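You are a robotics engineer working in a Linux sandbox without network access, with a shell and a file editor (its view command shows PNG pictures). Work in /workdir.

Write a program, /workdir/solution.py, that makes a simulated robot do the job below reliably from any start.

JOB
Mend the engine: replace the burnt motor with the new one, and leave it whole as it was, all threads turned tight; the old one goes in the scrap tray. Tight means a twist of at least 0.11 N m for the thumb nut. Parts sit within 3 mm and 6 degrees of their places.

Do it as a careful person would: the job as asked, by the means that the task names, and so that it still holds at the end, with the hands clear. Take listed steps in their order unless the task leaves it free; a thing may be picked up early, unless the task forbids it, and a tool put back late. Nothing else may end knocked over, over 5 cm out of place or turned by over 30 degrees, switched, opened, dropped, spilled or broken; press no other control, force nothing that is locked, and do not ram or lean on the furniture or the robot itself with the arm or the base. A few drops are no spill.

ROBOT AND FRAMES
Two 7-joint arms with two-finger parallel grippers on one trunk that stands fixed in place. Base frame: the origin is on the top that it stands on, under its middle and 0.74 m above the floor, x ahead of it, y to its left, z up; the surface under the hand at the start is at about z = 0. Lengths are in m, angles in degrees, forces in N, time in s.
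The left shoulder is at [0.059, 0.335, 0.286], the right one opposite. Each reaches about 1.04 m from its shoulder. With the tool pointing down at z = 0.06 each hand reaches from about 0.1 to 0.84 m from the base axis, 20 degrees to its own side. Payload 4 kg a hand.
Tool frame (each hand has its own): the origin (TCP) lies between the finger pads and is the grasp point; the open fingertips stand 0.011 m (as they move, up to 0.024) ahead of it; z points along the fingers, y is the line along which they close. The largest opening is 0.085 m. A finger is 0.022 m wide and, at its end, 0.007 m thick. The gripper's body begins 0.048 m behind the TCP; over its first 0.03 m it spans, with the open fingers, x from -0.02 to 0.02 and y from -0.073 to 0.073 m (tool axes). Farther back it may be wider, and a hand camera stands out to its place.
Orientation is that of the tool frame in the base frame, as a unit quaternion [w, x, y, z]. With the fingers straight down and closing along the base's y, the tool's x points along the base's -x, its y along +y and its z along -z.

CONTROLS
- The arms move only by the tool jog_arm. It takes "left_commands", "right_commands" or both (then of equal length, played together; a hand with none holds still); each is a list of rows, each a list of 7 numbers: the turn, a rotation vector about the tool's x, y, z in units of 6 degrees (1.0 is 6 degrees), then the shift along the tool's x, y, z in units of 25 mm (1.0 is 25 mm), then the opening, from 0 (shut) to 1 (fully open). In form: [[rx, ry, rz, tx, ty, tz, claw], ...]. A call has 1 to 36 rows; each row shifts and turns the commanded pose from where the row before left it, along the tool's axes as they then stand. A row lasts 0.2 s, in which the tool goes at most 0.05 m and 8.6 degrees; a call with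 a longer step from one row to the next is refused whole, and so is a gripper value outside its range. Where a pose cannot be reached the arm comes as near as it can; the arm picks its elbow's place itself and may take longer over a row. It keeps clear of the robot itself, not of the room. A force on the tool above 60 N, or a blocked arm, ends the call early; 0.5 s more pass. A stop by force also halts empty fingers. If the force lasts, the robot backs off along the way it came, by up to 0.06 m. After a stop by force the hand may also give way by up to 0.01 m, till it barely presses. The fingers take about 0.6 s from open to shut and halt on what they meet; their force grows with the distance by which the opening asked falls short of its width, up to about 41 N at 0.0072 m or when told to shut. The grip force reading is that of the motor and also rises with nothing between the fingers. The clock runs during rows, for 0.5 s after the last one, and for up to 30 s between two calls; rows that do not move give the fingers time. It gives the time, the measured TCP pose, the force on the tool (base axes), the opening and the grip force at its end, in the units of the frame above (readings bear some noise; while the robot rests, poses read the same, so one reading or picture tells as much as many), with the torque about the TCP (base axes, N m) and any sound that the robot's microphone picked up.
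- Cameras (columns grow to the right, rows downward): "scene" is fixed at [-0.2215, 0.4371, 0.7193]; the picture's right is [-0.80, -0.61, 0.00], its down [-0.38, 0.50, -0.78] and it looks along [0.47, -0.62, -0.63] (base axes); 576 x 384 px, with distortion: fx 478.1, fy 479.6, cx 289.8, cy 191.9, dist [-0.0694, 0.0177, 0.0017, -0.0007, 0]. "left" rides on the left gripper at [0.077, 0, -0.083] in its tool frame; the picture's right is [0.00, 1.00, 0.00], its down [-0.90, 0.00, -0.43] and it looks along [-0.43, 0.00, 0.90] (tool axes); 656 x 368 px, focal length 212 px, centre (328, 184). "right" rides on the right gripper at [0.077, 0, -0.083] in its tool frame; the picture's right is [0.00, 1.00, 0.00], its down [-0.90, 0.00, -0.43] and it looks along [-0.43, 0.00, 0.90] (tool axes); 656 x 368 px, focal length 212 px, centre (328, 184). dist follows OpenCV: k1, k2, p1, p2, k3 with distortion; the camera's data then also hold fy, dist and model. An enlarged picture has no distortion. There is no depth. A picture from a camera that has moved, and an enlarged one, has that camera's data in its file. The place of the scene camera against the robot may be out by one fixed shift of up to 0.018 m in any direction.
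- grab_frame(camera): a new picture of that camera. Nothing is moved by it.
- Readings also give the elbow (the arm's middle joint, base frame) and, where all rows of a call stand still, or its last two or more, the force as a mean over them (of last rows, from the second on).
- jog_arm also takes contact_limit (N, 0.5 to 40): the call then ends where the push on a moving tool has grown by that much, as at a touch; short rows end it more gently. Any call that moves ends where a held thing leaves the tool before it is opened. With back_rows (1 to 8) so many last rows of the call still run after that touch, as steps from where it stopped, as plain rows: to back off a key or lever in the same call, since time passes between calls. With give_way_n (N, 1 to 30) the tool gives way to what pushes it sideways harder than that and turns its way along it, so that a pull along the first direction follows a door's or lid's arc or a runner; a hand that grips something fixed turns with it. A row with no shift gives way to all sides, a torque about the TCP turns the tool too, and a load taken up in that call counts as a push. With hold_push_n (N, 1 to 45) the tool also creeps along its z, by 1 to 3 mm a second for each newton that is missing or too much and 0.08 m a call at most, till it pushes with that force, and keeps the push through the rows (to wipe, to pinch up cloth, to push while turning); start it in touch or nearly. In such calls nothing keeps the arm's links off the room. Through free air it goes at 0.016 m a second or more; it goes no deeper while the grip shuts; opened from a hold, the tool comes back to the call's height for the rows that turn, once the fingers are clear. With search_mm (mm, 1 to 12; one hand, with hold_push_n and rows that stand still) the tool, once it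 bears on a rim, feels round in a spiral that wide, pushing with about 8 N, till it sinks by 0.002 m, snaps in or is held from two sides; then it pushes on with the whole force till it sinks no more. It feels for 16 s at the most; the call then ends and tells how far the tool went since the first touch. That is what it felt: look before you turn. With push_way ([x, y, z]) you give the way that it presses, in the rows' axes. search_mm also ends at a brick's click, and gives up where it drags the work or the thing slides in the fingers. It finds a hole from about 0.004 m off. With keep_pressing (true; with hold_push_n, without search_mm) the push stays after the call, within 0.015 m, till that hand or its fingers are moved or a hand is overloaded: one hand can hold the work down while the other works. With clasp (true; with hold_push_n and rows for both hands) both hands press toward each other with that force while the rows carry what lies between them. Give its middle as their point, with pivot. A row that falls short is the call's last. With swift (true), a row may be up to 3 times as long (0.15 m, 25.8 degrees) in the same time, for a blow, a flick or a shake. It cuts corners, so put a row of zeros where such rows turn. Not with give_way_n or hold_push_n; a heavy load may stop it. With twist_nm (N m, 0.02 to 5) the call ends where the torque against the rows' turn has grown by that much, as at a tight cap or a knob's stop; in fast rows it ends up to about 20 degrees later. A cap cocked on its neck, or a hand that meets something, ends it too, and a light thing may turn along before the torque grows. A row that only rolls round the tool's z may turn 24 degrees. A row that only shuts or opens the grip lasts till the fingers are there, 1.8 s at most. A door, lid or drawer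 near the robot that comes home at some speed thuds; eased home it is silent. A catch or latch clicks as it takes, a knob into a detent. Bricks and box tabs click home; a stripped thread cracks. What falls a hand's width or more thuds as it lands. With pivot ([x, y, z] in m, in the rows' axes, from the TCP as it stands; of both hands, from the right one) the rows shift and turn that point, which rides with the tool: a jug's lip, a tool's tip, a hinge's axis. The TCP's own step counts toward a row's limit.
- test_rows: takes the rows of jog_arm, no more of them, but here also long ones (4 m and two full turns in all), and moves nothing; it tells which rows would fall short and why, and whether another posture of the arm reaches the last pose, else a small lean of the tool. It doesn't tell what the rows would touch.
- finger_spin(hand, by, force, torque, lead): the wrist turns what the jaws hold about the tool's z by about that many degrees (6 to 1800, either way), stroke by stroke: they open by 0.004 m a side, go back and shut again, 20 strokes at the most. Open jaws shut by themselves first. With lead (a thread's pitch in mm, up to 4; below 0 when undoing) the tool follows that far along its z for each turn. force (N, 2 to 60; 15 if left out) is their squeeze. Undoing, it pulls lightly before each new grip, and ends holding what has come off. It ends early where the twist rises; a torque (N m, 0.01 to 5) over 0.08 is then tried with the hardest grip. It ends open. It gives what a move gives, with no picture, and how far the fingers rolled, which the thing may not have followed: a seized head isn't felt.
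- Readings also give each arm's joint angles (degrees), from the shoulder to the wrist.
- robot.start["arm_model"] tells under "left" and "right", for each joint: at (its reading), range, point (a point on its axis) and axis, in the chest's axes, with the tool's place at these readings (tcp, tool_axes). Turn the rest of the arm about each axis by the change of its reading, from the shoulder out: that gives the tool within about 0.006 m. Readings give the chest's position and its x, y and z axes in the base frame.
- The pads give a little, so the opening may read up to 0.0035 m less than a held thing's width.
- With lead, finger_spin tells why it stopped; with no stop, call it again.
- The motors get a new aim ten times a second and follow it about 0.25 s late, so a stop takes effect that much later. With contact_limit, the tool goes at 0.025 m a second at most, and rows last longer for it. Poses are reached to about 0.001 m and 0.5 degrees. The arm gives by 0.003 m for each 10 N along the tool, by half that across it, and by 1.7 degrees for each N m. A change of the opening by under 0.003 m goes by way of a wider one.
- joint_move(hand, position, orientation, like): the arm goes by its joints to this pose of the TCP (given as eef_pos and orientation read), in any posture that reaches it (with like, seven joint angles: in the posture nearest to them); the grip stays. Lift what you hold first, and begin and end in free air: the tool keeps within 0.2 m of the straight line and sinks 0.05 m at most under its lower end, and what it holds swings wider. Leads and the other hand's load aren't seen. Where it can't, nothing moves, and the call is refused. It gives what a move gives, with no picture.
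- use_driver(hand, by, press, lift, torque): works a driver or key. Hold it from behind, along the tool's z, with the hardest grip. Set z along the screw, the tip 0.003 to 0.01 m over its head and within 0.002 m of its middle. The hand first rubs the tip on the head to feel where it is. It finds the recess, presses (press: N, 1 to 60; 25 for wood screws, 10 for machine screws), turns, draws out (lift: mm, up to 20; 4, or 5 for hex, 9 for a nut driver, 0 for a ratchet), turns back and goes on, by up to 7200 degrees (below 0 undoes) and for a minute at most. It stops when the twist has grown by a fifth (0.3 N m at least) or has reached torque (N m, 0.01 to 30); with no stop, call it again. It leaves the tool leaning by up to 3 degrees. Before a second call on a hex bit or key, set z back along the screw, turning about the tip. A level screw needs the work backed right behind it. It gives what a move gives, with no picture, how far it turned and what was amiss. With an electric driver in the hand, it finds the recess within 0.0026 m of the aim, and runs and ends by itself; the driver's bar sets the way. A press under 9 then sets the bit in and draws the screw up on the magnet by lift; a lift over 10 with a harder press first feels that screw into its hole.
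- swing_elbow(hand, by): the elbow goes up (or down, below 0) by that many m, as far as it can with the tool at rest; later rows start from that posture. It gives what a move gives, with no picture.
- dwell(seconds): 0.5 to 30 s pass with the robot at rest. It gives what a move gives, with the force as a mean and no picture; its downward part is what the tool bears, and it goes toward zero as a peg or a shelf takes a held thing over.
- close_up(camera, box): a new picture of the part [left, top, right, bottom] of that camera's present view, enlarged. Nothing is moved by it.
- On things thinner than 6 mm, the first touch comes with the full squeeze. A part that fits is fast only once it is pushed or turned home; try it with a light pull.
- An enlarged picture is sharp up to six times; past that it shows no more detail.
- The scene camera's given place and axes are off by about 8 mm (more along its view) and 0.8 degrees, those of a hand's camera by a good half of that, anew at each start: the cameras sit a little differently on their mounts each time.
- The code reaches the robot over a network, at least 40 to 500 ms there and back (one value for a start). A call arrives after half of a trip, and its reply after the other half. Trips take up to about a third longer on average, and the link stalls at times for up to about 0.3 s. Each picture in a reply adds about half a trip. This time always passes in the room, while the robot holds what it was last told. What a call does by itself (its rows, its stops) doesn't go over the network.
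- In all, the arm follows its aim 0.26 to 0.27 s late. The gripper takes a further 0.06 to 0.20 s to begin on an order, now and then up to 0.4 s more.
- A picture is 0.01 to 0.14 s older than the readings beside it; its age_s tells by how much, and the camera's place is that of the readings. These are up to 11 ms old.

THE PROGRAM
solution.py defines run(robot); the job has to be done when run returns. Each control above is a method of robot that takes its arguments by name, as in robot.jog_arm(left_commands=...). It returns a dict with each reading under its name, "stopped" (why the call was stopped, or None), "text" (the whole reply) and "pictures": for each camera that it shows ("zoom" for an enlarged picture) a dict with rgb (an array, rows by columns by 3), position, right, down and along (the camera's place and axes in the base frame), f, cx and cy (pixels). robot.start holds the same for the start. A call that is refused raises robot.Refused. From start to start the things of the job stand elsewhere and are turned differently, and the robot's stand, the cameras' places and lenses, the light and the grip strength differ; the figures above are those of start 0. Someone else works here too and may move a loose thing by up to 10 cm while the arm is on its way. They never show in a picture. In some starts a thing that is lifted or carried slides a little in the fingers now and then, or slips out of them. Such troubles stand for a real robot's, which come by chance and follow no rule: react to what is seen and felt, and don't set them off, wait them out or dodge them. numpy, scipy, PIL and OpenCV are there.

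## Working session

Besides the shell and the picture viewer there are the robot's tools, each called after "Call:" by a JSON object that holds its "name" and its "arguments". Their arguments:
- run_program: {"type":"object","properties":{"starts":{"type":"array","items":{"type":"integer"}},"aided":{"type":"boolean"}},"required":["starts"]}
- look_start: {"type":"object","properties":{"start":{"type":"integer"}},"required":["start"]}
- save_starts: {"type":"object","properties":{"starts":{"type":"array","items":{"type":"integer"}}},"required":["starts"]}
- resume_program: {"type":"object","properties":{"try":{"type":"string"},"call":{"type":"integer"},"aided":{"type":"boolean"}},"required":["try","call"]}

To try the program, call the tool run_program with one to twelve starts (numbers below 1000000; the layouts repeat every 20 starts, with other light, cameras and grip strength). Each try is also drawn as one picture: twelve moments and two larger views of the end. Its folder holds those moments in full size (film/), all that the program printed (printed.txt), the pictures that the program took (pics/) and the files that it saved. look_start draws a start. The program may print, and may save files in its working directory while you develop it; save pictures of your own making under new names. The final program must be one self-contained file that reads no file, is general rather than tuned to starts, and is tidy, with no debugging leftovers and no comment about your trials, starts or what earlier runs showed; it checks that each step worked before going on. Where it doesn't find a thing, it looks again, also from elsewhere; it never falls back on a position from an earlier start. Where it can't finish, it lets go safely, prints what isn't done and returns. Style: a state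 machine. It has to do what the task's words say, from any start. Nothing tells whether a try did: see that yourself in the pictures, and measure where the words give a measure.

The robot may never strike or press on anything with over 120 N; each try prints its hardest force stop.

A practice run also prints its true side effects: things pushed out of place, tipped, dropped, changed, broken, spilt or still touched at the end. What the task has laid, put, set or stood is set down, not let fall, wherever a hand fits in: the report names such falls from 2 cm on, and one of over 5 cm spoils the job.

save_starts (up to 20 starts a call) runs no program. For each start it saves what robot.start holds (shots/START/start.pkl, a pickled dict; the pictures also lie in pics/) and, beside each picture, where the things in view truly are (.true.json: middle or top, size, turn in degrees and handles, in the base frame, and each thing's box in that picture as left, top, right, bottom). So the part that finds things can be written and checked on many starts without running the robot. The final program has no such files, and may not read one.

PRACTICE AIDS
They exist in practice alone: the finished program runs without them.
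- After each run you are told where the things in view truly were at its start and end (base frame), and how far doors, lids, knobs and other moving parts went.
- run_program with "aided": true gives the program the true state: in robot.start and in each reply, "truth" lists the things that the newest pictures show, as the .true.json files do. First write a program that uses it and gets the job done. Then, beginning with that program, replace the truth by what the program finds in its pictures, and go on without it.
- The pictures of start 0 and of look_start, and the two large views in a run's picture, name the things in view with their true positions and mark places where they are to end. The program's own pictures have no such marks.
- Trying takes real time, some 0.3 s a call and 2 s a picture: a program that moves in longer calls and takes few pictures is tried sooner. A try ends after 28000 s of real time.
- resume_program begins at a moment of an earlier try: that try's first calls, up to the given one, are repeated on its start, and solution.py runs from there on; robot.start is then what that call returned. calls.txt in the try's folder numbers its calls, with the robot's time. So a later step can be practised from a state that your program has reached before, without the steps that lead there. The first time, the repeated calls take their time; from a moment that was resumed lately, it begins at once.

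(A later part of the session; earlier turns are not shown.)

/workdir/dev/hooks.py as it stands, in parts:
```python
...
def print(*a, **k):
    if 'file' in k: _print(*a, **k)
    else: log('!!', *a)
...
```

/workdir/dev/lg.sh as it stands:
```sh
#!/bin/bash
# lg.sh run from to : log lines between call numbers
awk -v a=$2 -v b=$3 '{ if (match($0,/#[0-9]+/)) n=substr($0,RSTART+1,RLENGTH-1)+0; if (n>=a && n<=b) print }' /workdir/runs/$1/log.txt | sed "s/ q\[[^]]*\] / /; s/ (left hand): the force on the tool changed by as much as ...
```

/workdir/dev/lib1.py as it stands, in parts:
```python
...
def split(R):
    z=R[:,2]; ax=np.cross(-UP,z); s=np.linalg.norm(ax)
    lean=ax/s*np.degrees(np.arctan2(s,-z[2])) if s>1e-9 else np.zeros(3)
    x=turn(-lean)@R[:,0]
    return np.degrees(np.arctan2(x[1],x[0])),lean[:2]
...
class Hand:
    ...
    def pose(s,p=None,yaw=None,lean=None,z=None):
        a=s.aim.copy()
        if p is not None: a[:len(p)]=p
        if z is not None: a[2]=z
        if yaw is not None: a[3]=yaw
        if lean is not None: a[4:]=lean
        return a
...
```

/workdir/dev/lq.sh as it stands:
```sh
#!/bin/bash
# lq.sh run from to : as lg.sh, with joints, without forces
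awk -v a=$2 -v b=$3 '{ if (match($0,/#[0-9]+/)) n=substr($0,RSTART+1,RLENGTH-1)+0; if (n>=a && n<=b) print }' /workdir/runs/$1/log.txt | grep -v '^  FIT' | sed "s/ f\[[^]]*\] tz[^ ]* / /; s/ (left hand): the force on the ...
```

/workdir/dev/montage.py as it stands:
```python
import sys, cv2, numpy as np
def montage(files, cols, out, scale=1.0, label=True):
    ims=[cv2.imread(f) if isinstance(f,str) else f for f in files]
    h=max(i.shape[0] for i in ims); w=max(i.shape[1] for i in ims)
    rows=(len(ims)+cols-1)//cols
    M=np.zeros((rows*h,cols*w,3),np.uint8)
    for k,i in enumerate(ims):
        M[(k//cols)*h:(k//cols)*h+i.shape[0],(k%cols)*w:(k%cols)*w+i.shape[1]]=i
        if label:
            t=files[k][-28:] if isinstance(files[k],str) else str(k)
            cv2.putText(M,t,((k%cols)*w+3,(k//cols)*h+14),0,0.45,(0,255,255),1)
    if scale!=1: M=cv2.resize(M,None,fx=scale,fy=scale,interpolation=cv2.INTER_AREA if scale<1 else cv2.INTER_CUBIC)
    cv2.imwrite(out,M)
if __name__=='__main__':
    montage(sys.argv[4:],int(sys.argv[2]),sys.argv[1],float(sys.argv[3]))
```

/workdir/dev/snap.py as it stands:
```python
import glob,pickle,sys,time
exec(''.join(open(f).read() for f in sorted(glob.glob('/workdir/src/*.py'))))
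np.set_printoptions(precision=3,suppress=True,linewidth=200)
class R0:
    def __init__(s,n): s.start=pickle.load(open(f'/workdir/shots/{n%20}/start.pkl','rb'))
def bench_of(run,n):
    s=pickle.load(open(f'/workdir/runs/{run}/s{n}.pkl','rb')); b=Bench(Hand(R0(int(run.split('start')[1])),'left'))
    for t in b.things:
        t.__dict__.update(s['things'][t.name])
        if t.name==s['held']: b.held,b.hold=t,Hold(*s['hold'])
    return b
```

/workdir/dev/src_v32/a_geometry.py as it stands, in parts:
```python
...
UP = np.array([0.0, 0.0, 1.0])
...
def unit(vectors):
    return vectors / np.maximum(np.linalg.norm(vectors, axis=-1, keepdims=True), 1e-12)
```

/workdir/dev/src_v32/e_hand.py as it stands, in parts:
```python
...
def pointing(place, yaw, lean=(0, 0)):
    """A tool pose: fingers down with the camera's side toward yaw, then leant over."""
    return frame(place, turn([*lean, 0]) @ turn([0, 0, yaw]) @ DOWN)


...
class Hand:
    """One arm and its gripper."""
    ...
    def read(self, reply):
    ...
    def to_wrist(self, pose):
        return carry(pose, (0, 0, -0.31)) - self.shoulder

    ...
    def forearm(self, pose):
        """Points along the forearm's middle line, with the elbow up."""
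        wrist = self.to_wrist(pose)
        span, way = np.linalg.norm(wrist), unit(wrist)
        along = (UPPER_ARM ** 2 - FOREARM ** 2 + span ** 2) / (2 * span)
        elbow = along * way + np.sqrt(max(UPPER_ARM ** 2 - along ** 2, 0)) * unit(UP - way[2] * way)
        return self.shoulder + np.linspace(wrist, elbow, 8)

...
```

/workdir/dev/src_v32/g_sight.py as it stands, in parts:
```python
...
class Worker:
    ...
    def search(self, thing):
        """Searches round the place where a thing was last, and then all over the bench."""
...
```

```bash
cd /workdir && bash dev/lq.sh 032_start303 268 296; echo; bash dev/lq.sh 032_start315 208 236;  bash dev/lq.sh 032_start315 300 315
```

```text
 #268 543.2 l 9r w0 {cl: 4} at [467.4 387.9 26.1] [-210. -17.3 -30.3] o21.0 q[-28, 43, 2, 136, -118, 36, -3] stop 7 C
 #269 544.4 l 1r w37 at [467.9 388.6 26. ] [-210. -17.3 -30.3] o37.4 q[-29, 43, 2, 136, -118, 36, -3] 
 #270 548.6 l 17r w37 {cl: 7} at [426.2 413.2 96.5] [-210. -17.3 -30.3] o37.6 q[-38, 28, 1, 138, -91, 32, -24] 
PICK front nut #271 t 548.6
 #274 557.9 l 33r w38 at [532.9 350.1 99.2] [-30.6 14.9 26. ] o37.6 q[5, 54, 0, 67, 12, 86, 22] 
 #276 562.6 l 17r w38 {cl: 6} at [495.4 372.2 26. ] [-30.3 15.2 25.8] o37.3 q[4, 56, 0, 80, 14, 72, 20] 
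 #277 563.6 l 1r w38 at [493.2 372.6 27.2] [-30.9 15.8 25.8] o37.3 q[4, 56, 0, 80, 14, 72, 20] 
 #278 564.6 l 1r w38 at [495.2 373. 26.5] [-30.4 15. 26.1] o37.5 q[3, 56, 0, 79, 13, 72, 20] 
 #279 566.1 l 1r w0 at [495. 373.2 26.4] [-30.4 15. 26.1] o21.1 q[3, 56, 0, 79, 13, 72, 20] 
 #280 567.4 l 3r w0 {cl: 7} at [492.7 372.7 41.9] [-30.4 14.9 26.1] o21.1 q[3, 55, 0, 80, 13, 74, 20] 
 HOLD 0.022 False [ -7.8 -13.5 26.1] [ 60. 52. -30.]
LAY_ASIDE front nut #280 t 567.4
 #283 572.2 l 11r w0 at [474.6 384.2 63.6] [-30.1 -25.8 -45.2] o21.1 q[-75, 64, -49, 139, 23, -23, 60] 
 HELD front nut stayed True ready False | was [485.9 377.8 43.5] yaw -90.1 tilt 8.0 | ERR [-0.1 0.8 -1.5] true yaw -15.0 tilt 8 | now ERR [ 0. -0.1 -2.6] tr
 #285 575.7 l 6r w0 {cl: 5} at [474.4 385.1 35.9] [-30. -26.1 -45.6] o21.1 q[-75, 69, -45, 138, 25, -26, 63] 
 #286 577.9 l 9r w0 {cl: 4} at [474.8 386.7 28. ] [-30. -26.1 -45.6] o21.1 q[-74, 70, -44, 137, 26, -26, 63] stop 7 C
 #287 579.2 l 1r w37 at [474.8 386.7 28. ] [-30. -26.1 -45.6] o37.8 q[-74, 70, -44, 137, 26, -26, 63] 
 #288 583.5 l 17r w37 {cl: 7} at [414.3 419.1 79.2] [-30. -26.1 -45.6] o37.8 q[-93, 64, -53, 142, 32, -12, 60] 
UNSCREW rear nut #289 t 583.5
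 #290 587.2 SWING [0.4146, 0.4192, 0.0798] [-65.7, 46.7, -12.8, 142.5, 77.2, -44.1, 13.2] [0.1828, 0.612, 0.5763] None
 #292 595.7 l 36r w38 at [223. 139. 200.3] [-212.6 -2.8 -5.1] o37.8 q[-42, -18, -74, 130, 158, -51, 13] 
 #293 597.6 l 6r w38 at [175.1 65.3 176.5] [-235.5 0.1 0.5] o37.3 q[-58, -22, -104, 124, 153, -54, 25] 
 #294 598.6 l 1r w38 at [180.5 66.8 177.8] [-235.5 -0. -0.3] o37.7 q[-58, -22, -103, 124, 153, -54, 26] 
 #296 602.0 l 10r w38 {cl: 6} at [181.4 64.6 131.3] [-235.9 -0.3 0. ] o37.7 q[-67, -27, -112, 128, 144, -47, 35] 

 #208 405.9 l 17r w38 {cl: 7} at [428.1 375.6 96. ] [-210. -17.6 -30.2] o37.4 q[-53, 31, -27, 141, -112, 18, -9] 
PICK front nut #209 t 405.9
 #211 411.6 l 21r w38 at [306.3 483.5 280.4] [32.2 0.3 -0. ] o37.4 q[-46, 0, -14, 112, 0, 68, 0] 
 #212 413.1 JOINT_MOVE [0.3065, 0.4833, 0.2802] [-45.9, 0.2, -14.0, 111.6, 0.3, 68.3, -0.4] None
 #215 417.1 l 12r w38 at [529.2 319.3 105.1] [-29.9 12.8 21.8] o37.4 q[-6, 54, -27, 72, 28, 86, 5] 
 #217 421.7 l 18r w38 {cl: 6} at [497.9 335.7 28.1] [-30.3 12.9 21.2] o37.4 q[-7, 56, -25, 83, 30, 72, 2] 
 #218 422.9 l 1r w0 at [497.9 335.9 28.2] [-30.3 12.4 21.2] o21.2 q[-8, 56, -25, 83, 30, 72, 2] 
 #219 424.1 l 3r w0 {cl: 7} at [497.4 335.8 43.6] [-30.4 12.4 21. ] o21.2 q[-8, 55, -26, 83, 30, 73, 3] 
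 HOLD 0.022 False [ -8.7 -15.1 25. ] [ 60. 56.3 -32.5]
LAY_ASIDE front nut #219 t 424.1
 #222 427.5 l 11r w0 at [488.5 380.4 65.1] [-30. -25.9 -44.9] o21.2 q[-58, 52, -27, 138, 54, -36, 22] 
 HELD front nut stayed True ready False | was [499.8 373.9 44.6] yaw -90.7 tilt 13.2 | ERR [-0.2 0.9 -0.4] true yaw -166.0 tilt 14 | now ERR [-0.5 0.9 -0.8] tr
 #224 429.7 l 6r w0 {cl: 5} at [487.6 379.7 35.8] [-30. -25.9 -44.8] o21.2 q[-56, 57, -23, 137, 52, -40, 28] 
 #225 431.4 l 9r w0 {cl: 4} at [487.7 379.2 29.3] [-30.2 -25.9 -45.3] o21.2 q[-56, 59, -22, 137, 51, -42, 29] stop 6 C
 #226 432.4 l 1r w37 at [487.7 379.1 29.2] [-30.2 -25.9 -45.3] o37.7 q[-56, 59, -22, 137, 51, -42, 29] 
 #227 436.4 l 17r w37 {cl: 7} at [429.5 413.2 81.9] [-30.2 -25.9 -45.3] o37.7 q[-72, 49, -27, 142, 70, -34, 18] 
UNSCREW rear nut #228 t 436.4
 #229 438.1 SWING [0.4294, 0.413, 0.0817] [-63.3, 46.4, -14.4, 141.8, 74.2, -43.3, 12.6] [0.1902, 0.605, 0.5789] None
 #231 446.2 l 36r w38 at [219.8 98.1 201.2] [-215.7 -2.7 -4.8] o37.7 q[-49, -18, -88, 126, 158, -51, 10] 
 #232 447.8 l 5r w38 at [179.5 16.8 177.5] [-238.8 -0.2 -0. ] o37.7 q[-64, -26, -112, 116, 151, -57, 26] 
 #234 450.7 l 10r w38 {cl: 6} at [179.5 17.1 132.1] [-239.3 -0.2 -0.1] o37.7 q[-69, -31, -117, 121, 144, -50, 33] 
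 #235 452.4 l 1r w15 at [179.7 17.5 132.4] [-239.2 -0.3 -0.2] o22.0 q[-68, -31, -116, 121, 144, -50, 33] 
 #236 457.3 l 17r w15 at [179.7 17. 132.9] [-17.1 -0.1 -0.1] o22.0 q[-61, -43, -98, 120, 130, -63, -175] 
 #305 583.7 l 20r w0 at [402. 343.8 119.7] [-1.8 0.5 0.3] o0.1 q[-138, -38, -111, 120, 136, -54, -127] staged: the held thing left the tool
!! LAY_ASIDE, rear nut: the hand did not get there (staged: the held thing left the tool)
RECOVER rear nut #305 t 583.7
 #306 584.5 l 1r w0 at [402.1 343.8 119.7] [-1.8 0.5 0.3] o0.1 q[-138, -38, -111, 120, 136, -54, -127] 
 #307 586.9 l 9r w0 {cl: 7} at [402.3 342.4 165.5] [-1.8 0.5 0.3] o0.1 q[-133, -34, -105, 116, 143, -60, -132] 
 #308 589.7 SWING [0.402, 0.3427, 0.1654] [-175.1, -16.3, -166.9, 117.2, 175.7, -47.4, -167.5] [0.1767, 0.303, 0.6896] None
 #310 591.7 l 4r w0 at [350.5 340.6 280.7] [ 1.4 -0.5 -0.2] o0.1 q[-112, -4, -102, 111, 175, -69, -170] 
 #311 605.4 JOINT_MOVE [0.3505, 0.3401, 0.2801] [-51.5, 1.7, -49.2, 110.8, 0.8, 68.1, 0.7] None
FIND rear nut #311 t 605.4
 #314 608.6 l 12r w85 at [351.9 343.5 241.4] [-269.7 -0.1 -0.1] o85.3 q[-42, 5, -41, 116, 4, 60, -91] 
```

```bash
cd /workdir && bash dev/lq.sh 032_start321 1 20; echo; bash dev/lq.sh 032_start321 700 735; echo ...; bash dev/lq.sh 032_start321 800 850
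```

```text
SURVEY None #1 t 0.0
 #2 3.6 r 13r w85 at [ 379.9 -499.5 378.5] [89.9 0.2 0.1] o85.4 q[-24, 7, 5, 86, -1, 87, 119] 
 #3 6.3 l 10r w85 at [252.9 30.8 359.6] [-179.9 0.2 0. ] o85.3 q[172, -18, 97, 92, 18, 86, 104] 
 #4 7.1 l 1r w85 at [249.8 30.2 359.6] [-180. 0. -0.] o85.3 q[171, -17, 96, 92, 17, 86, 104] 
 #7 9.9 l 6r w85 at [238.1 25.4 274.4] [-179.9 -0.6 -0. ] o85.3 q[176, -24, 96, 106, 25, 73, 93] 
!! SURVEY: the hand did not get there (out of reach)
RECOVER None #7 t 9.9
 #8 10.8 l 1r w85 at [238.4 25.3 274.7] [-179.8 -0.7 -0. ] o85.3 q[175, -24, 96, 106, 25, 73, 93] 
 #9 11.8 SWING [0.2384, 0.0253, 0.2747] [175.4, -24.4, 95.6, 105.8, 25.3, 72.6, 92.9] [0.2288, 0.3306, 0.6721] None
 #10 12.7 SWING [0.2385, 0.0253, 0.2747] [175.4, -24.4, 95.6, 105.8, 25.4, 72.6, 92.9] [0.2288, 0.3306, 0.6721] None
 #12 17.0 l 17r w85 at [208.6 79.7 281. ] [-59.6 0. -0.2] o85.3 q[151, 13, 108, 114, -13, 71, 21] 
 #13 22.6 JOINT_MOVE [0.2086, 0.0797, 0.2808] [78.5, -0.7, 19.5, 112.4, 0.1, 68.3, 0.5] None
PLAN None #13 t 22.6
SURVEY None #13 t 22.6
 #14 23.7 r 2r w85 at [ 380.2 -499.6 381. ] [-270. 0. -0.2] o85.4 q[-24, 6, 5, 86, -1, 88, 119] 
 #15 28.4 l 20r w85 at [227.9 -79.9 359.9] [-180.1 0.3 -0.3] o85.3 q[73, 18, 7, 75, -2, 87, 114] 
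 #18 31.5 l 6r w85 at [230.9 15.7 178.8] [-180. 0. 0.1] o85.3 q[69, 16, 10, 114, -4, 50, 123] 
 #20 35.2 l 13r w85 at [230.1 70. 281.4] [-89.7 -0.6 -0.1] o85.3 q[74, 2, 18, 110, -1, 68, 34] 

 #700 1164.9 l 4r w85 at [ 185.1 -179.9 159.4] [ 0.3 -0.1 -0. ] o84.8 q[80, 36, 6, 83, -4, 60, -73] 
 #704 1168.6 l 12r w85 at [ 232.4 -130.8 161.7] [-269.8 0.2 0. ] o84.8 q[88, 34, 29, 91, -19, 60, -143] 
 #708 1176.5 l 19r w85 at [477.1 448.3 236.8] [-270. 0. 0.2] o84.8 q[15, 24, 45, 95, -18, 68, -56] 
MEASURE front nut #709 t 1176.5
 #712 1182.5 l 15r w85 at [231.3 18.1 192.1] [-269.8 -0.2 -0.3] o84.8 q[83, 15, 27, 114, -8, 53, -142] 
 #716 1188.8 l 25r w85 at [230.2 19.8 195.8] [-89.9 -0.1 -0.2] o84.8 q[56, 14, -7, 113, 2, 53, 26] 
PICK front nut #717 t 1188.8
 #720 1193.5 l 13r w38 at [403.6 297.9 103.9] [-151.7 11.8 -21.8] o38.6 q[50, 22, 35, 142, 61, 6, 73] 
 #722 1198.2 l 18r w38 {cl: 6} at [438.7 314.1 25.6] [-151.6 11.9 -21.9] o38.6 q[53, 48, 53, 140, 54, -24, 78] 
 #723 1199.1 l 1r w38 at [436.7 315. 27.1] [-151.6 11.9 -21.9] o38.6 q[53, 48, 54, 141, 54, -24, 79] 
 #724 1200.3 l 1r w0 at [436.5 315.1 27. ] [-151.6 11.9 -21.9] o21.6 q[53, 48, 54, 141, 54, -24, 79] 
 #725 1201.6 l 3r w0 {cl: 7} at [436.2 314.8 42. ] [-151.6 11.9 -21.9] o21.6 q[53, 44, 53, 140, 57, -20, 77] 
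 #726 1205.4 SWING [0.4364, 0.3148, 0.0421] [34.2, 35.4, 24.4, 139.8, -17.1, -11.4, 152.7] [0.267, 0.1961, 0.6276] None
 HOLD 0.022 False [ 0. 16. 18.5] [-90. -65. -0.]
LAY_ASIDE front nut #726 t 1205.4
 #729 1209.2 l 36r w0 at [404.8 388.5 81.1] [-102.2 20.1 -17.8] o0.0 q[42, 31, 43, 142, -36, -2, 132] stop 10 : the held thing left the tool; 
!! LAY_ASIDE, front nut: the hand did not get there (stop 10 : the held thing left the tool; the commanded pose is now the measured one)
RECOVER front nut #729 t 1209.2
 #730 1210.0 l 1r w0 at [404.7 388.5 81.2] [-102.2 20.1 -17.8] o0.0 q[42, 31, 43, 142, -36, -2, 132] 
 #731 1212.9 l 11r w0 {cl: 7} at [389.6 370.6 130.1] [-102.2 20.1 -17.8] o0.0 q[68, 28, 72, 141, -30, 13, 128] 
 #732 1216.8 SWING [0.3893, 0.3709, 0.13] [46.0, 17.5, 38.5, 140.5, 47.6, 16.2, 47.1] [0.1518, 0.2441, 0.6854] None
FIND front nut #732 t 1216.8
 #735 1219.1 l 6r w85 at [360.7 397. 240.1] [-89.9 0. -0.2] o84.6 q[5, 4, 19, 116, -2, 60, 105] 
...
 #801 1314.7 SWING [0.4573, 0.3941, 0.0395] [94.4, -72.9, 124.8, 141.5, 173.7, 21.0, -82.4] [0.1056, 0.7273, 0.4157] None
 #803 1321.2 l 18r w0 at [465.3 371.5 60.6] [ 30.3 -17.8 30. ] o21.5 q[136, -71, 119, 80, 35, 89, -50] 
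 HELD front nut stayed True ready False | was [451.8 363.5 46.6] yaw 111.5 tilt 95.1 | ERR [-0.2 -0.5 0.6] true yaw 102.0 tilt 96 | now ERR [ 0.1 -0.5 0.5] tr
 #805 1323.6 l 6r w0 {cl: 5} at [467.8 370.8 31.3] [ 30. -17.5 30.3] o21.5 q[137, -73, 120, 79, 37, 87, -50] 
 #806 1325.2 l 9r w0 {cl: 4} at [466.4 371.5 26.2] [ 30. -17.5 30.3] o21.5 q[137, -74, 120, 80, 38, 86, -50] stop 5 C
 #807 1326.5 l 1r w37 at [466.4 371.5 26.1] [ 30. -17.5 30.3] o37.7 q[137, -74, 120, 80, 38, 86, -50] 
 #808 1330.6 l 17r w37 {cl: 7} at [508.9 395.8 95.8] [ 30. -17.5 30.3] o37.7 q[140, -71, 118, 66, 35, 99, -45] 
PICK front nut #809 t 1330.6
 #810 1337.5 l 29r w37 {cl: 7} at [508.5 395.2 241.7] [ 30. -17.5 30.3] o37.7 q[141, -61, 113, 56, 29, 115, -46] 
 #811 1340.1 SWING [0.5086, 0.3952, 0.2417] [157.1, -49.0, 164.5, 55.0, -0.1, 110.2, -20.8] [0.3601, 0.437, 0.564] None
 #813 1342.3 l 7r w37 at [339.8 402.2 280.6] [14.5 0.2 -0.4] o37.7 q[122, 2, 143, 114, -2, 68, 7] 
 #814 1349.5 JOINT_MOVE [0.3401, 0.402, 0.2808] [-1.3, -1.1, 12.9, 112.8, 0.5, 67.8, -0.4] None
 #817 1355.9 l 25r w38 at [419.7 342.7 107.8] [-149.8 9.9 -17.1] o37.7 q[13, 19, 6, 136, 46, 14, 98] 
 #819 1360.6 l 18r w38 {cl: 6} at [446.2 361. 27.4] [-149.8 9.9 -17. ] o37.7 q[28, 39, 32, 136, 52, -11, 93] 
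 #820 1361.5 l 1r w38 at [446.3 359.4 26.5] [-150.2 10. -17.5] o37.7 q[29, 39, 34, 136, 51, -12, 93] 
 #821 1362.7 l 1r w0 at [446.3 359.6 26.6] [-150.2 10. -17.5] o21.1 q[29, 39, 34, 136, 51, -12, 94] 
 #822 1364.0 l 3r w0 {cl: 7} at [446.4 359.5 41. ] [-150.2 10. -17.5] o21.1 q[27, 36, 31, 136, 54, -8, 92] 
 HOLD 0.022 False [-13.7 -7.9 17.2] [ 30. 35. -60.6]
LAY_ASIDE front nut #822 t 1364.0
 #825 1369.3 l 20r w0 at [461.6 389.9 58.5] [-59.9 -45.2 -26.6] o21.1 q[-48, 50, -5, 118, 114, -53, -16] 
 HELD front nut stayed True ready False | was [467.8 379.3 45. ] yaw -90.9 tilt 17.6 | ERR [-0.2 0.3 -0. ] true yaw -75.0 tilt 17 | now ERR [-0.2 0. 0.3] tr
 #827 1371.6 l 6r w0 {cl: 5} at [461.9 388.4 29.2] [-59.7 -44.7 -26.3] o21.1 q[-48, 55, -6, 117, 112, -50, -12] 
 #828 1373.4 l 10r w0 {cl: 4} at [462.2 388.8 23.8] [-59.6 -44.9 -25.9] o21.1 q[-48, 56, -5, 117, 112, -50, -12] stop 5 C
 #829 1374.7 l 1r w37 at [462.2 388.8 23.7] [-59.6 -44.9 -25.9] o37.6 q[-48, 56, -5, 117, 112, -50, -12] 
 #830 1378.7 l 17r w37 {cl: 7} at [428.4 446.4 77. ] [-59.7 -44.8 -25.9] o37.6 q[-53, 48, 0, 114, 124, -61, -19] 
PICK front nut #831 t 1378.7
 #833 1385.8 l 22r w37 at [235.3 561.4 278.2] [53.1 0.2 -0.1] o37.6 q[20, 37, 115, 114, 147, -85, -129] 
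 REFUSED joint_move it found no way there; nothing moved
 #835 1388.5 SWING [0.2356, 0.5616, 0.2786] [54.2, 4.8, 115.0, 113.8, 175.2, -68.3, -170.3] [0.0965, 0.3058, 0.7038] None
 test_rows row 3, 4, 5, 6, 7 (row 3: joint 6, 7 at its end (1 is at the shoulder); short by 0.019 m and 5.0 degrees; another posture of the arm reaches the last pose)
 test_rows row 4, 5, 6, 7, 8, 9 (row 4: joint 6, 7 at its end (1 is at the shoulder); short by 0.013 m and 2.0 degrees; another posture of the arm reaches the last pose)
 test_rows row 3, 4, 5, 6, 7, 8 (row 3: joint 6, 7 at its end (1 is at the shoulder); short by 0.005 m and 2.0 degrees; another posture of the arm reaches the last pose)
 test_rows row 5, 6, 7, 8, 9, 10 (row 5: joint 6, 7 at its end (1 is at the shoulder); short by 0.013 m and 2.0 degrees; another posture of the arm reaches the last pose)
 test_rows row 3, 4, 5, 6, 7, 8 (row 3: joint 6, 7 at its end (1 is at the shoulder); short by 0.033 m and 8.0 degrees; another posture of the arm reaches the last pose)
 test_rows row 4, 5, 6, 7, 8, 9 (row 4: joint 6, 7 at its end (1 is at the shoulder); short by 0.047 m and 9.0 degrees; another posture of the arm reaches the last pose)
 test_rows row 3, 4, 5, 6, 7, 8, 9, 10 (row 3: joint 6, 7 at its end (1 is at the shoulder); short by 0.028 m and 9.0 degrees; another posture of the arm reaches the last
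 test_rows row 4, 5, 6, 7, 8, 9, 10, 11 (row 4: joint 6, 7 at its end (1 is at the shoulder); short by 0.037 m and 7.0 degrees; another posture of the arm reaches the las
 test_rows row 4, 5, 6, 7 (row 4: joint 6, 7 at its end (1 is at the shoulder); short by 0.044 m and 9.0 degrees; another posture of the arm reaches the last pose)
 test_rows row 4, 5, 6, 7, 8 (row 4: joint 6, 7 at its end (1 is at the shoulder); short by 0.021 m and 2.0 degrees; another posture of the arm reaches the last pose)
 test_rows row 3, 4, 5, 6, 7 (row 3: joint 6, 7 at its end (1 is at the shoulder); short by 0.028 m and 3.0 degrees; another posture of the arm reaches the last pose)
 test_rows row 5, 6, 7, 8, 9 (row 5: joint 6, 7 at its end (1 is at the shoulder); short by 0.019 m and 2.0 degrees; another posture of the arm reaches the last pose)
 test_rows row 3, 4, 5, 6, 7, 8 (row 3: joint 6, 7 at its end (1 is at the shoulder); short by 0.01 m and 2.0 degrees; another posture of the arm reaches the last pose)
 test_rows row 5, 6, 7, 8, 9 (row 5: joint 6, 7 at its end (1 is at the shoulder); short by 0.053 m and 5.0 degrees; another posture of the arm reaches the last pose)
 test_rows row 3, 4, 5, 6, 7, 8, 9 (row 3: joint 6, 7 at its end (1 is at the shoulder); short by 0.04 m and 9.0 degrees; another posture of the arm reaches the last pose
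 test_rows row 4, 5, 6, 7, 8, 9, 10 (row 4: joint 6, 7 at its end (1 is at the shoulder); short by 0.07 m and 8.0 degrees; another posture of the arm reaches the last pos
 test_rows row 5, 6, 7 (row 5: joint 6, 7 at its end (1 is at the shoulder); short by 0.046 m and 5.0 degrees; another posture of the arm reaches the last pose)
 test_rows row 6, 7, 8 (row 6: joint 6, 7 at its end (1 is at the shoulder); short by 0.059 m and 3.0 degrees; another posture of the arm reaches the last pose)
 test_rows row 5, 6, 7 (row 5: joint 6, 7 at its end (1 is at the shoulder); short by 0.066 m and 4.0 degrees; another posture of the arm reaches the last pose)
 test_rows row 7, 8, 9 (row 7: joint 6, 7 at its end (1 is at the shoulder); short by 0.057 m and 2.0 degrees; another posture of the arm reaches the last pose)
 test_rows row 5, 6, 7, 8 (row 5: joint 6, 7 at its end (1 is at the shoulder); short by 0.016 m and 1.0 degrees; another posture of the arm reaches the last pose)
 test_rows row 6, 7, 8, 9 (row 6: joint 6, 7 at its end (1 is at the shoulder); short by 0.006 m and 1.0 degrees; another posture of the arm reaches the last pose)
 test_rows row 4, 5, 6, 7, 8, 9 (row 4: joint 6, 7 at its end (1 is at the shoulder); short by 0.06 m and 7.0 degrees; another posture of the arm reaches the last pose)
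 test_rows row 5, 6, 7, 8, 9, 10 (row 5: joint 6, 7 at its end (1 is at the shoulder); short by 0.071 m and 4.0 degrees; another posture of the arm reaches the last pose)
```

```bash
cd /workdir && cat > dev/x3.py <<'E'
exec(open('/workdir/dev/snap.py').read())
import re
h=Hand(R0(0),'left')
print([ (j['range']) for j in R0(0).start['arm_model']['left']['joints']] if 'joints' in R0(0).start['arm_model']['left'] else R0(0).start['arm_model']['left'])
def bend(pose):
    wrist,elbow=h.forearm(pose)[[0,-1]]
    f=unit(wrist-elbow); side=unit(np.cross(UP,h.to_wrist(pose)))
    return np.degrees(np.arcsin(np.cross(side,f)@pose[:3,2]))
rows=[]
for f in sorted(glob.glob('/workdir/runs/03[12]_start*/log.txt')):
    for l in open(f):
        m=re.search(r'#(\d+) .* l \d+r .* at \[([^\]]*)\] \[([^\]]*)\] .* q\[([^\]]*)\]',l)
        if m:
            p=np.array(m.group(2).split(),float)/1000; s=np.array(m.group(3).split(),float); q=[int(v) for v in m.group(4).split(',')]
            rows.append((bend(pointing(p,s[0],s[1:])),np.hypot(*s[1:]),q[4],q[5],f.split('/')[-2],int(m.group(1))))
b=np.array([r[:4] for r in rows])
print('vertical: min bend',b[b[:,1]<2,0].min())
for lo,hi in ((-90,-20),(-20,-10),(-10,0),(0,10),(10,20),(20,30),(30,40)):
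    k=(b[:,0]>=lo)&(b[:,0]<hi); print(lo,hi,k.sum(),'flipped',(b[k,3]<0).sum(),'|j5|>110',(abs(b[k,2])>110).sum(), sorted({r[4] for r,kk in zip(rows,k) if kk}))
E
python3 dev/x3.py
```

```text
{'at': [-15.72, 22.38, -39.39, 85.37, 14.34, 77.35, 155.32], 'range': [[-175.0, 175.0], [-126.0, 126.0], [-175.0, 175.0], [2.0, 145.0], [-175.0, 175.0], [-117.0, 117.0], [-175.0, 175.0]], 'point': [[0.06, 0.33, -0.1283], [0.0585, 0.3352, 0.0], [0.1339, 0.363, 0.1946], [0.2088, 0.379, 0.3906], [0.3913, 0.2883, 0.3466], [0.4852, 0.245, 0.3234], [0.4851, 0.2448, 0.156]], 'axis': [[0.0, 0.0, -1.0], [-0.271, 0.9626, 0.0], [0.3665, 0.1032, 0.9247], [0.3554, 0.9029, -0.2417], [0.8866, -0.4075, -0.2187], [0.4176, 0.9086, 0.0], [0.0002, -0.0001, -1.0]], 'slides': [False, False, False, False, False, False, False], 'tcp': [0.4851, 0.2448, 0.0139], 'tool_axes': [[-1.0, 0.0001, -0.0002], [0.0001, 1.0, -0.0001], [0.0002, -0.0001, -1.0]]}
vertical: min bend 7.581172146863211
-90 -20 20 flipped 8 |j5|>110 12 ['032_start303', '032_start311', '032_start315', '032_start321']
-20 -10 21 flipped 5 |j5|>110 13 ['032_start303', '032_start315', '032_start319', '032_start321']
-10 0 20 flipped 10 |j5|>110 3 ['032_start303', '032_start306', '032_start315', '032_start319', '032_start321']
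0 10 69 flipped 0 |j5|>110 0 ['031_start214', '031_start217', '031_start241', '031_start260', '032_start302', '032_start306', '032_start309', '032_start315', '032_start316', '032_start321']
10 20 213 flipped 4 |j5|>110 4 ['031_start214', '031_start217', '031_start238', '031_start241', '031_start245', '031_start260', '031_start267', '031_start268', '031_start287', '031_start290', '031_start293', '032_start302', '032_start303', '032_start304', '032_start306', '032_start309', '032_start311', '032_start315', '032_start316', '032_start319', '032_start321']
20 30 884 flipped 8 |j5|>110 5 ['031_start212', '031_start214', '031_start217', '031_start238', '031_start241', '031_start245', '031_start260', '031_start267', '031_start268', '031_start287', '031_start290', '031_start293', '032_start302', '032_start303', '032_start304', '032_start306', '032_start309', '032_start311', '032_start315', '032_start316', '032_start319', '032_start321']
30 40 2631 flipped 83 |j5|>110 83 ['031_start212', '031_start214', '031_start217', '031_start238', '031_start241', '031_start245', '031_start260', '031_start267', '031_start268', '031_start287', '031_start290', '031_start293', '032_start302', '032_start303', '032_start304', '032_start306', '032_start309', '032_start311', '032_start315', '032_start316', '032_start319', '032_start321']
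```

```bash
cd /workdir && cat dev/nutcov.py; cat dev/fake.py | head -60; cat dev/ed.py; cat dev/build.py
```

```text
exec(open('/workdir/dev/snap.py').read())
b=bench_of('029_start40',967); nut=b.nuts[0]
def how(b,nut):
    for k,(sp,m) in enumerate(((SPREAD,0.0012),(NARROW,0.0005))):
        h=next(b.free_holds(nut,nut.pose,spread=sp,margin=m),None)
        if h: return 'ab'[k],h
    if next(b.drags(nut),None): return 'd',None
    h=next(b.free_holds(nut,nut.pose,spread=NARROW,margin=-0.004),None)
    return ('f' if h else 'X'),h
t=time.time(); k,h=how(b,nut); print(k,h and (stance(nut.pose@h.tool,0),h.width),time.time()-t, nut.pose)
rng=np.random.default_rng(int(sys.argv[1])); C=Counter()
for i in range(int(sys.argv[2])):
    while True:
        kind=rng.integers(3); rest=nut.rests[(0,1,-1)[kind]].pose
        q=b.board.pose@shift(rng.uniform(-.17,.11),rng.uniform(-.06,.06),0,rng.uniform(0,360))@rest
        z=b.floor(nut.middle(q)[None],nut,b.chassis,*b.stack)[0]; q=raised(q,z)
        if gap_between(NUT,raised(q,0.001),b.others(nut))>=0: break
    nut.pose=q; t=time.time(); k,h=how(b,nut); C[kind,k]+=1
    if k in 'fX': print('  ',k,kind,carry(inverse(b.board.pose),nut.middle()),round(heading(inverse(b.board.pose)@q)),round(time.time()-t,1))
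print(sorted(C.items()))
import glob,json,pickle,sys,time,traceback
exec(''.join(open(f).read() for f in sorted(glob.glob('/workdir/src/*.py'))))
np.set_printoptions(precision=3,suppress=True,linewidth=200)
CAM=frame((0.077,0,-0.083),np.c_[(0,1,0),unit(np.array([-0.9026,0,-0.4304])),unit(np.array([-0.4304,0,0.9026]))])
class Fake:
    class Refused(Exception): pass
    def __init__(s,n,motor=None):
        st=pickle.load(open(f'/workdir/shots/{n}/start.pkl','rb')); s.start=st
        T={}
        for f in glob.glob(f'/workdir/shots/{n}/pics/*.true.json'):
            for t in json.load(open(f))['things']: T[t['name']]=t
        s.h={k:Hand(s,k) for k in ('left','right')}; s.t=0; s.open=0.085; s.held=None; s.hits=set(); s.pics=0
        b=s.b=Bench(s.h['left']); y0=0 if n in (5,7,15) else -0.05 if n in (2,4,6,8,9,11,12) else 0.05
        E=shift(0.18,y0-0.031,0,-90); b.chassis.pose=b.board.pose=b.wall.pose=E; b.tray.pose=E@shift(.149,0,.009)
        for p in (b.burnt,*b.stack[1:]): p.pose=b.home(p)
        t=T['engine leaflet']; b.leaflet.pose=shift(*t['centre'][:2],0,t['yaw'])
        x,y,yaw,ti=motor or MOT[n]; c=np.array([[x,y,0.]])
        rest=b.motor.rests[1 if ti==90 else 3 if ti==180 else 0].pose
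        b.motor.pose=shift(x,y,b.floor(c)[0],yaw)@rest
        if 5<ti<40:
            o=[shift(x,y,0,yaw)@b.motor.grounded(twist([0,0,0,*v])) for v in ((ti,0,0),(-ti,0,0),(0,ti,0),(0,-ti,0))]
            b.motor.pose=max(o,key=lambda p:gap_between(NEW_MOTOR,p,[(SERVICE_BOARD,E)]))
    def reply(s,stopped=None,**k):
        d=dict(stopped=stopped,time_s=s.t,text='every row is in reach rose to the torque',**k)
        for side,h in s.h.items():
            x,y,z,w=Rotation.from_matrix(h.pose[:3,:3]).as_quat()
            d.update({side+'_eef_pos':h.pose[:3,3].copy(),side+'_orientation':[w,x,y,z],side+'_opening':s.open if side=='left' else .085,side+'_elbow':h.shoulder+(0,0,.4),side+'_joint angles':[0]*6+[h.sign*(h.bearing(h.pose)-h.yaw)]})
        return d
    def joint_move(s,**k): return s.reply()
    def test_rows(s,**k): return s.reply()
    def finger_spin(s,**k): s.open=0.03; s.held=None; s.t+=10; return s.reply()
    def pic(s,box):
        P=s.h['left'].pose@CAM; k=656/(box[2]-box[0]); s.pics+=1
        return dict(rgb=np.full((368,656,3),128,np.uint8),position=P[:3,3],right=P[:3,0],down=P[:3,1],along=P[:3,2],f=211.5*k,cx=(328-box[0])*k,cy=(184-box[1])*k)
    def grab_frame(s,camera): return s.reply(pictures={'left':s.pic([0,0,656,368])})
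    def close_up(s,camera,box):
        assert box[0]>=0 and box[1]>=0 and box[2]<=656 and box[3]<=368,box
        return s.reply(pictures={'zoom':s.pic(box)})
    def fingers(s,w):
        h=s.h['left']; b=s.b
        if s.held and w>s.open+0.001:
            p=s.held; s.held=None
            if not b.on_engine(p):
                p.pose=b.laid(p,p.pose)
                if 60<tilt(p.pose)<85: p.pose=shift(*(p.middle()[:2]+p.pose[2,0]*p.pose[:2,0]*0.2),0,heading(p.pose))@p.rests[0].pose
        if s.held: return
        if w<s.open:
            for p in (*b.stack[::-1],b.burnt):
                if np.linalg.norm(p.middle()-h.pose[:3,3])>0.08: continue
                g=np.stack(np.meshgrid(np.linspace(-.011,.011,9),np.arange(-.042,.0421,.0005),np.linspace(-.01,fingertip(s.open)+0.001,12)),-1).reshape(-1,3)
                g=g[abs(g[:,1])<s.open/2+.001]; g=g[p.shape.gap(p.pose,carry(h.pose,g))<=1e-5]
                if len(g) and np.ptp(g[:,1])>max(w,0.003): s.open=np.ptp(g[:,1]); s.held=p; s.inh=inverse(h.pose)@p.pose; return
        s.open=w
    def jog_arm(s,contact_limit=None,twist_nm=None,hold_push_n=None,search_mm=None,**k):
        (key,rows),=k.items(); side=key.split('_')[0]; h=s.h[side]; b=s.b; s.t+=0.8
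        assert 1<=len(rows)<=36
        if side=='left' and s.held and DROP and s.held.name.startswith(DROP[0]) and not contact_limit and not twist_nm and len(rows)>3 and np.abs(rows)[:,3:5].max()>.1 and not getattr(s,'dropped',0):
            p=s.held; s.held=None; s.dropped=1; s.open=0; _,x,y,yaw,rot=DROP
            q=b.board.pose@shift(x,y,0,yaw)@p.grounded(twist([0,0,0,*rot])); p.pose=raised(q,b.floor(p.middle(q)[None],p)[0]); print('   dropped gap',round(gap_between(p.shape,raised(p.pose,.002),b.others(p)),4)); TRACE.append('DROP'); return s.reply('left the tool')
        if hold_push_n==6:
def sub(f,a,b,n=1):
    f='/workdir/'+f; s=open(f).read(); assert s.count(a)==n,(f,a,s.count(a)); open(f,'w').write(s.replace(a,b))
def between(f,a,b,new):
    f='/workdir/'+f; s=open(f).read(); assert s.count(a)==1,(f,a,s.count(a)); i=s.index(a); j=s.index(b,i+1) if b else len(s); open(f,'w').write(s[:i]+new+s[j:])
import sys,glob,pickle,base64,cv2
src=''.join(open(f).read() for f in sorted(glob.glob('/workdir/src/*.py')))
a=sys.argv[1:]
if a and a[0]=='dev':
    src+=open('/workdir/dev/hooks.py').read()
    for x in a[1:]:
        if x.endswith('.pkl'):
            s=pickle.load(open(x,'rb')); d=x.rsplit('/',1)[0]; st=d.split('_')[-1]
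            f=[g for g in [f"{d}/p{s['room']}.pkl"]+sorted(glob.glob(f"/workdir/runs/*_{st}/p{s['room']}.pkl")) if glob.glob(g)][0]
            pic=dict(pickle.load(open(f,'rb'))['pic']); pic['rgb']=cv2.imencode('.jpg',pic['rgb'],[cv2.IMWRITE_JPEG_QUALITY,92])[1]; s['roompic']=pic
            import re; T=[float(t) for n,t in re.findall(r'#(\d+) (?:t )?([\d.]+)',open(d+'/log.txt').read()) if int(n)<=s['calls']][-1]
            src+=f"SNAP=dict(SNAP or {{}}); SNAP[{T}]={base64.b64encode(pickle.dumps(s))!r}\n"; print(d,'resume at',s['calls'],T)
        elif x.endswith('.py'): src+=open(x).read()
        else: src+=f'STOP=lambda job,state:{x}\n'
compile(src,'solution.py','exec'); open('/workdir/solution.py','w').write(src)
```

```bash
cd /workdir && bash dev/lg.sh 032_start306 610 640 200; grep -n '^LIKELY\|^SURE\|^CERTAIN' src/*.py; cat dev/t.py | head -40
```

```text
LAY_ASIDE front nut #610 t 1121.6
 #613 1123.7 l 1r w0 at [470.8 287.1 58.8] [-269.9 -29.7 -0.1] f[0.1, 0.1, 1.1] tz0.02 o16.1 
 FIT seatings front nut pics [614] n 1 marks [0.3] [469.8 278.8 47.1] yaw 89.9 tilt 89.8 | ERR [-1.2 7.8 4.1] true yaw -90.0 tilt 89
 FIT seatings front nut pics [614] n 1431 marks [0.56, 0.48, 0.31] [469.4 281.7 48.3] yaw 89.9 tilt 89.7 | ERR [-1.6 10.7 5.3] true yaw -90.0 tilt 89
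 HELD front nut stayed False ready False | was [470.1 278.9 47. ] yaw 89.9 tilt 89.8 | ERR [-0.9 7.9 4. ] true yaw -90.0 tilt 89 | now ERR [-1.6 10.7 5.3] tr
LAY_ASIDE front nut #614 t 1123.7
 #617 1126.1 l 3r w0 at [470.9 279.1 58.3] [-269.8 -12.9 -0.1] f[0.9, -1.3, -1.1] tz0.01 o16.1 
 FIT seatings front nut pics [618] n 1 marks [0.54] [469.6 277.3 46.6] yaw 90.1 tilt 89.7 | ERR [-1.4 9.3 8.6] true yaw -90.0 tilt 89
 FIT seatings front nut pics [618] n 1431 marks [0.35, 0.32, 0.25] [469.6 279.3 45.9] yaw 90.0 tilt 89.7 | ERR [-1.4 11.3 7.9] true yaw -90.0 tilt 89
 HELD front nut stayed True ready False | was [469.5 277. 46.7] yaw 90.1 tilt 89.7 | ERR [-1.5 9. 8.7] true yaw -90.0 tilt 89 | now ERR [-1.4 9.3 8.6] tr
 #619 1128.5 l 6r w0 {cl: 5} at [470.7 279.9 31. ] [-269.8 -13.1 0.1] f[-0.2, -0.6, 0.4] tz0.03 o16.1 stop 6 C
!! LAY_ASIDE, front nut: it did not come down on what was to bear it
RECOVER front nut #619 t 1128.5
 #620 1129.3 l 1r w0 at [470.7 279.8 31. ] [-269.8 -13.1 0.1] f[0.1, -0.4, 0.5] tz0.01 o16.1 
 #621 1130.2 l 2r w0 {cl: 7} at [470. 279.7 40.9] [-269.8 -13.1 0.1] f[0.4, -0.5, -0.8] tz-0.01 o16.1 
LAY_ASIDE front nut #621 t 1130.2
 #624 1132.0 l 1r w0 at [470.7 281.1 58.6] [-269.8 -12.7 0.3] f[0.8, -0.5, -0.5] tz0.02 o16.1 
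 FIT seatings front nut pics [625] n 1 marks [0.48] [469.2 279.2 47. ] yaw 90.0 tilt 90.1 | ERR [-1.8 9.2 8. ] true yaw -90.0 tilt 89
 FIT seatings front nut pics [625] n 1431 marks [0.3, 0.25, 0.22] [469. 287.4 46.7] yaw 90.2 tilt 90.1 | ERR [-2. 17.4 7.7] true yaw -90.0 tilt 89
 HELD front nut stayed True ready False | was [469.3 279.3 46.9] yaw 90.0 tilt 90.1 | ERR [-1.7 9.3 7.9] true yaw -90.0 tilt 89 | now ERR [-1.8 9.2 8. ] tr
 #626 1134.5 l 7r w0 {cl: 5} at [471.8 280.8 30.7] [-269.8 -13.1 0.2] f[0.0, -0.1, 1.1] tz0.0 o16.1 stop 7 C
!! LAY_ASIDE, front nut: it did not come down on what was to bear it
RECOVER front nut #626 t 1134.5
 #627 1135.3 l 1r w0 at [471.8 280.7 30.7] [-269.8 -13.1 0.2] f[-0.1, 0.4, 0.7] tz0.01 o16.1 
 #628 1136.5 l 2r w0 {cl: 7} at [471.1 280.4 40.6] [-269.8 -13.2 0.1] f[0.0, -0.6, -0.9] tz0.02 o16.1 
LAY_ASIDE front nut #628 t 1136.5
 #631 1139.7 l 1r w0 at [470.5 266.1 57.5] [-269.7 -12.7 0.5] f[-0.1, -0.1, 0.3] tz-0.02 o16.1 
 FIT seatings front nut pics [632] n 1 marks [0.42] [468.8 263.7 46. ] yaw 90.1 tilt 90.3 | ERR [-1.2 8.7 9. ] true yaw -90.0 tilt 89
 FIT seatings front nut pics [632] n 1431 marks [0.41, 0.31, 0.23] [468.5 255.1 37.2] yaw 89.8 tilt 90.5 | ERR [-1.5 0.1 0.2] true yaw -90.0 tilt 89
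 HELD front nut stayed True ready False | was [468.9 264.2 45.9] yaw 90.1 tilt 90.4 | ERR [-1.1 9.2 8.9] true yaw -90.0 tilt 89 | now ERR [-1.2 8.7 9. ] tr
 #633 1142.1 l 6r w0 {cl: 5} at [471.2 265.3 30.6] [-269.8 -13.1 0.2] f[-0.6, -0.7, 0.2] tz-0.03 o16.1 stop 6 C
!! LAY_ASIDE, front nut: it did not come down on what was to bear it
RECOVER front nut #633 t 1142.1
 #634 1142.9 l 1r w0 at [471.2 265.3 30.6] [-269.8 -13.1 0.2] f[-0.9, 0.0, 1.0] tz-0.02 o16.1 
 #635 1143.9 l 2r w0 {cl: 7} at [470.2 265. 40. ] [-269.8 -13.1 0.2] f[0.2, -0.1, -0.5] tz-0.01 o16.1 
LAY_ASIDE front nut #635 t 1143.9
 #638 1147.1 l 1r w0 at [470.9 265.7 57.3] [-269.8 -13.1 0.2] f[-0.1, -0.2, 0.0] tz0.01 o16.1 
 FIT seatings front nut pics [639] n 1 marks [0.55] [469.3 263.6 45.7] yaw 90.0 tilt 90.0 | ERR [-1.7 8.6 7.7] true yaw -90.0 tilt 89
 FIT seatings front nut pics [639] n 1431 marks [0.44, 0.39, 0.33] [469.5 258.8 40.4] yaw 89.6 tilt 90.2 | ERR [-1.5 3.8 2.4] true yaw -90.0 tilt 89
 HELD front nut stayed True ready False | was [469.2 263.3 45.8] yaw 90.1 tilt 90.0 | ERR [-1.8 8.3 7.8] true yaw -90.0 tilt 89 | now ERR [-1.7 8.6 7.7] tr
 #640 1149.5 l 6r w0 {cl: 5} at [471.3 266.2 31. ] [-269.8 -12.8 -0. ] f[-0.7, -0.3, -0.3] tz0.01 o16.1 stop 6 C
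!! LAY_ASIDE, front nut: it did not come down on what was to bear it
RECOVER front nut #640 t 1149.5
src/d_vision.py:4:LIKELY = 0.15          # the mark from which a match is worth a closer look
src/d_vision.py:5:SURE = 0.36            # from which it is believed, if none is better
src/d_vision.py:6:CERTAIN = 0.55         # from which no better one is looked for
import glob,pickle,sys,time
exec(''.join(open(f).read() for f in sorted(glob.glob('/workdir/src/[a-d]_*.py'))))
sys.path.insert(0,'/workdir/dev')
from montage import montage
np.set_printoptions(precision=4,suppress=True,linewidth=200)
def load(f,mount=np.eye(4)):
    d=pickle.load(open('/workdir/runs/'+f+'.pkl','rb')); p=Picture(d['pic'],mount,(),d.get('gain',(2.27,2.34,2.45) if '021_start54' in f else 1.0)); p.tool=frame(d['p'],d['R']); p.opening=d['opening']; p.truth=d['truth']; p.name=f; return p
def overlay(pic,items,k=1,crop=None):
    im=cv2.resize(pic.rgb[:,:,::-1],None,fx=k,fy=k,interpolation=cv2.INTER_CUBIC)
    allp=[]
    for shape,pose in items:
        e=seen_edges(shape,pose,pic)
        if not len(e): continue
        P=carry(pose,e[:,:3]); d=e[:,3:6]@pose[:3,:3].T*0.0005
        for a,b in zip(pic.project(P-d),pic.project(P+d)):
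            cv2.line(im,tuple(int(v) for v in ((a+.5)*k-.5)*16),tuple(int(v) for v in ((b+.5)*k-.5)*16),(255,0,255),1,cv2.LINE_AA,4); allp.append(a*k)
    if crop and allp:
        c=(np.min(allp,0)+np.max(allp,0))/2; im=cv2.getRectSubPix(im,crop,(float(int(c[0]))+.5*(1-crop[0]%2),float(int(c[1]))+.5*(1-crop[1]%2)))
    cv2.putText(im,getattr(pic,'name','')[-28:],(3,12),0,0.4,(0,255,255),1)
    return im
def mont(ims,cols,scale=1.0): montage(ims,cols,'/workdir/dev/m1.png',scale,label=False)
def six(T): return np.r_[T[:3,3]*1000,turn_of(T[:3,:3])].round(2)
def loadm(run,n):
    d=pickle.load(open(f'/workdir/runs/{run}/p{n}.pkl','rb')); p=load(f'{run}/p{n}',d['mount']); p.blockers=p.own_blockers=[(gripper(p.opening),p.tool)]; return p
SH={'body':BODY,'clamp':CLAMP,'ballast block':BALLAST,'circuit board':CIRCUIT,'front nut':NUT,'rear nut':NUT,'new motor':NEW_MOTOR,'burnt motor':BURNT_MOTOR,'chassis':CHASSIS,'scrap tray':TRAY,'service board':SERVICE_BOARD,'leaflet':LEAFLET,'wall':WALL,'robot':ROBOT_FOOT}
def fitsof(run): return pickle.load(open(f'/workdir/runs/{run}/fits.pkl','rb'))
def picsof(run,f):
    P=[loadm(run,n) for n in f['pics']]
    for p in P: p.blockers=p.own_blockers+[(SH[k],v) for k,v in f['poses'].items() if v is not None and k not in (f['name'],f['held'])]
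    return P
def show(run,n,k=0):
    f=[f for f in fitsof(run) if f['pics'][-1]==n][-1]
    return [overlay(p,[(SH[f['name']],f['found'][k][1])] if f['found'][k][1] is not None else []) for p in picsof(run,f)]
```

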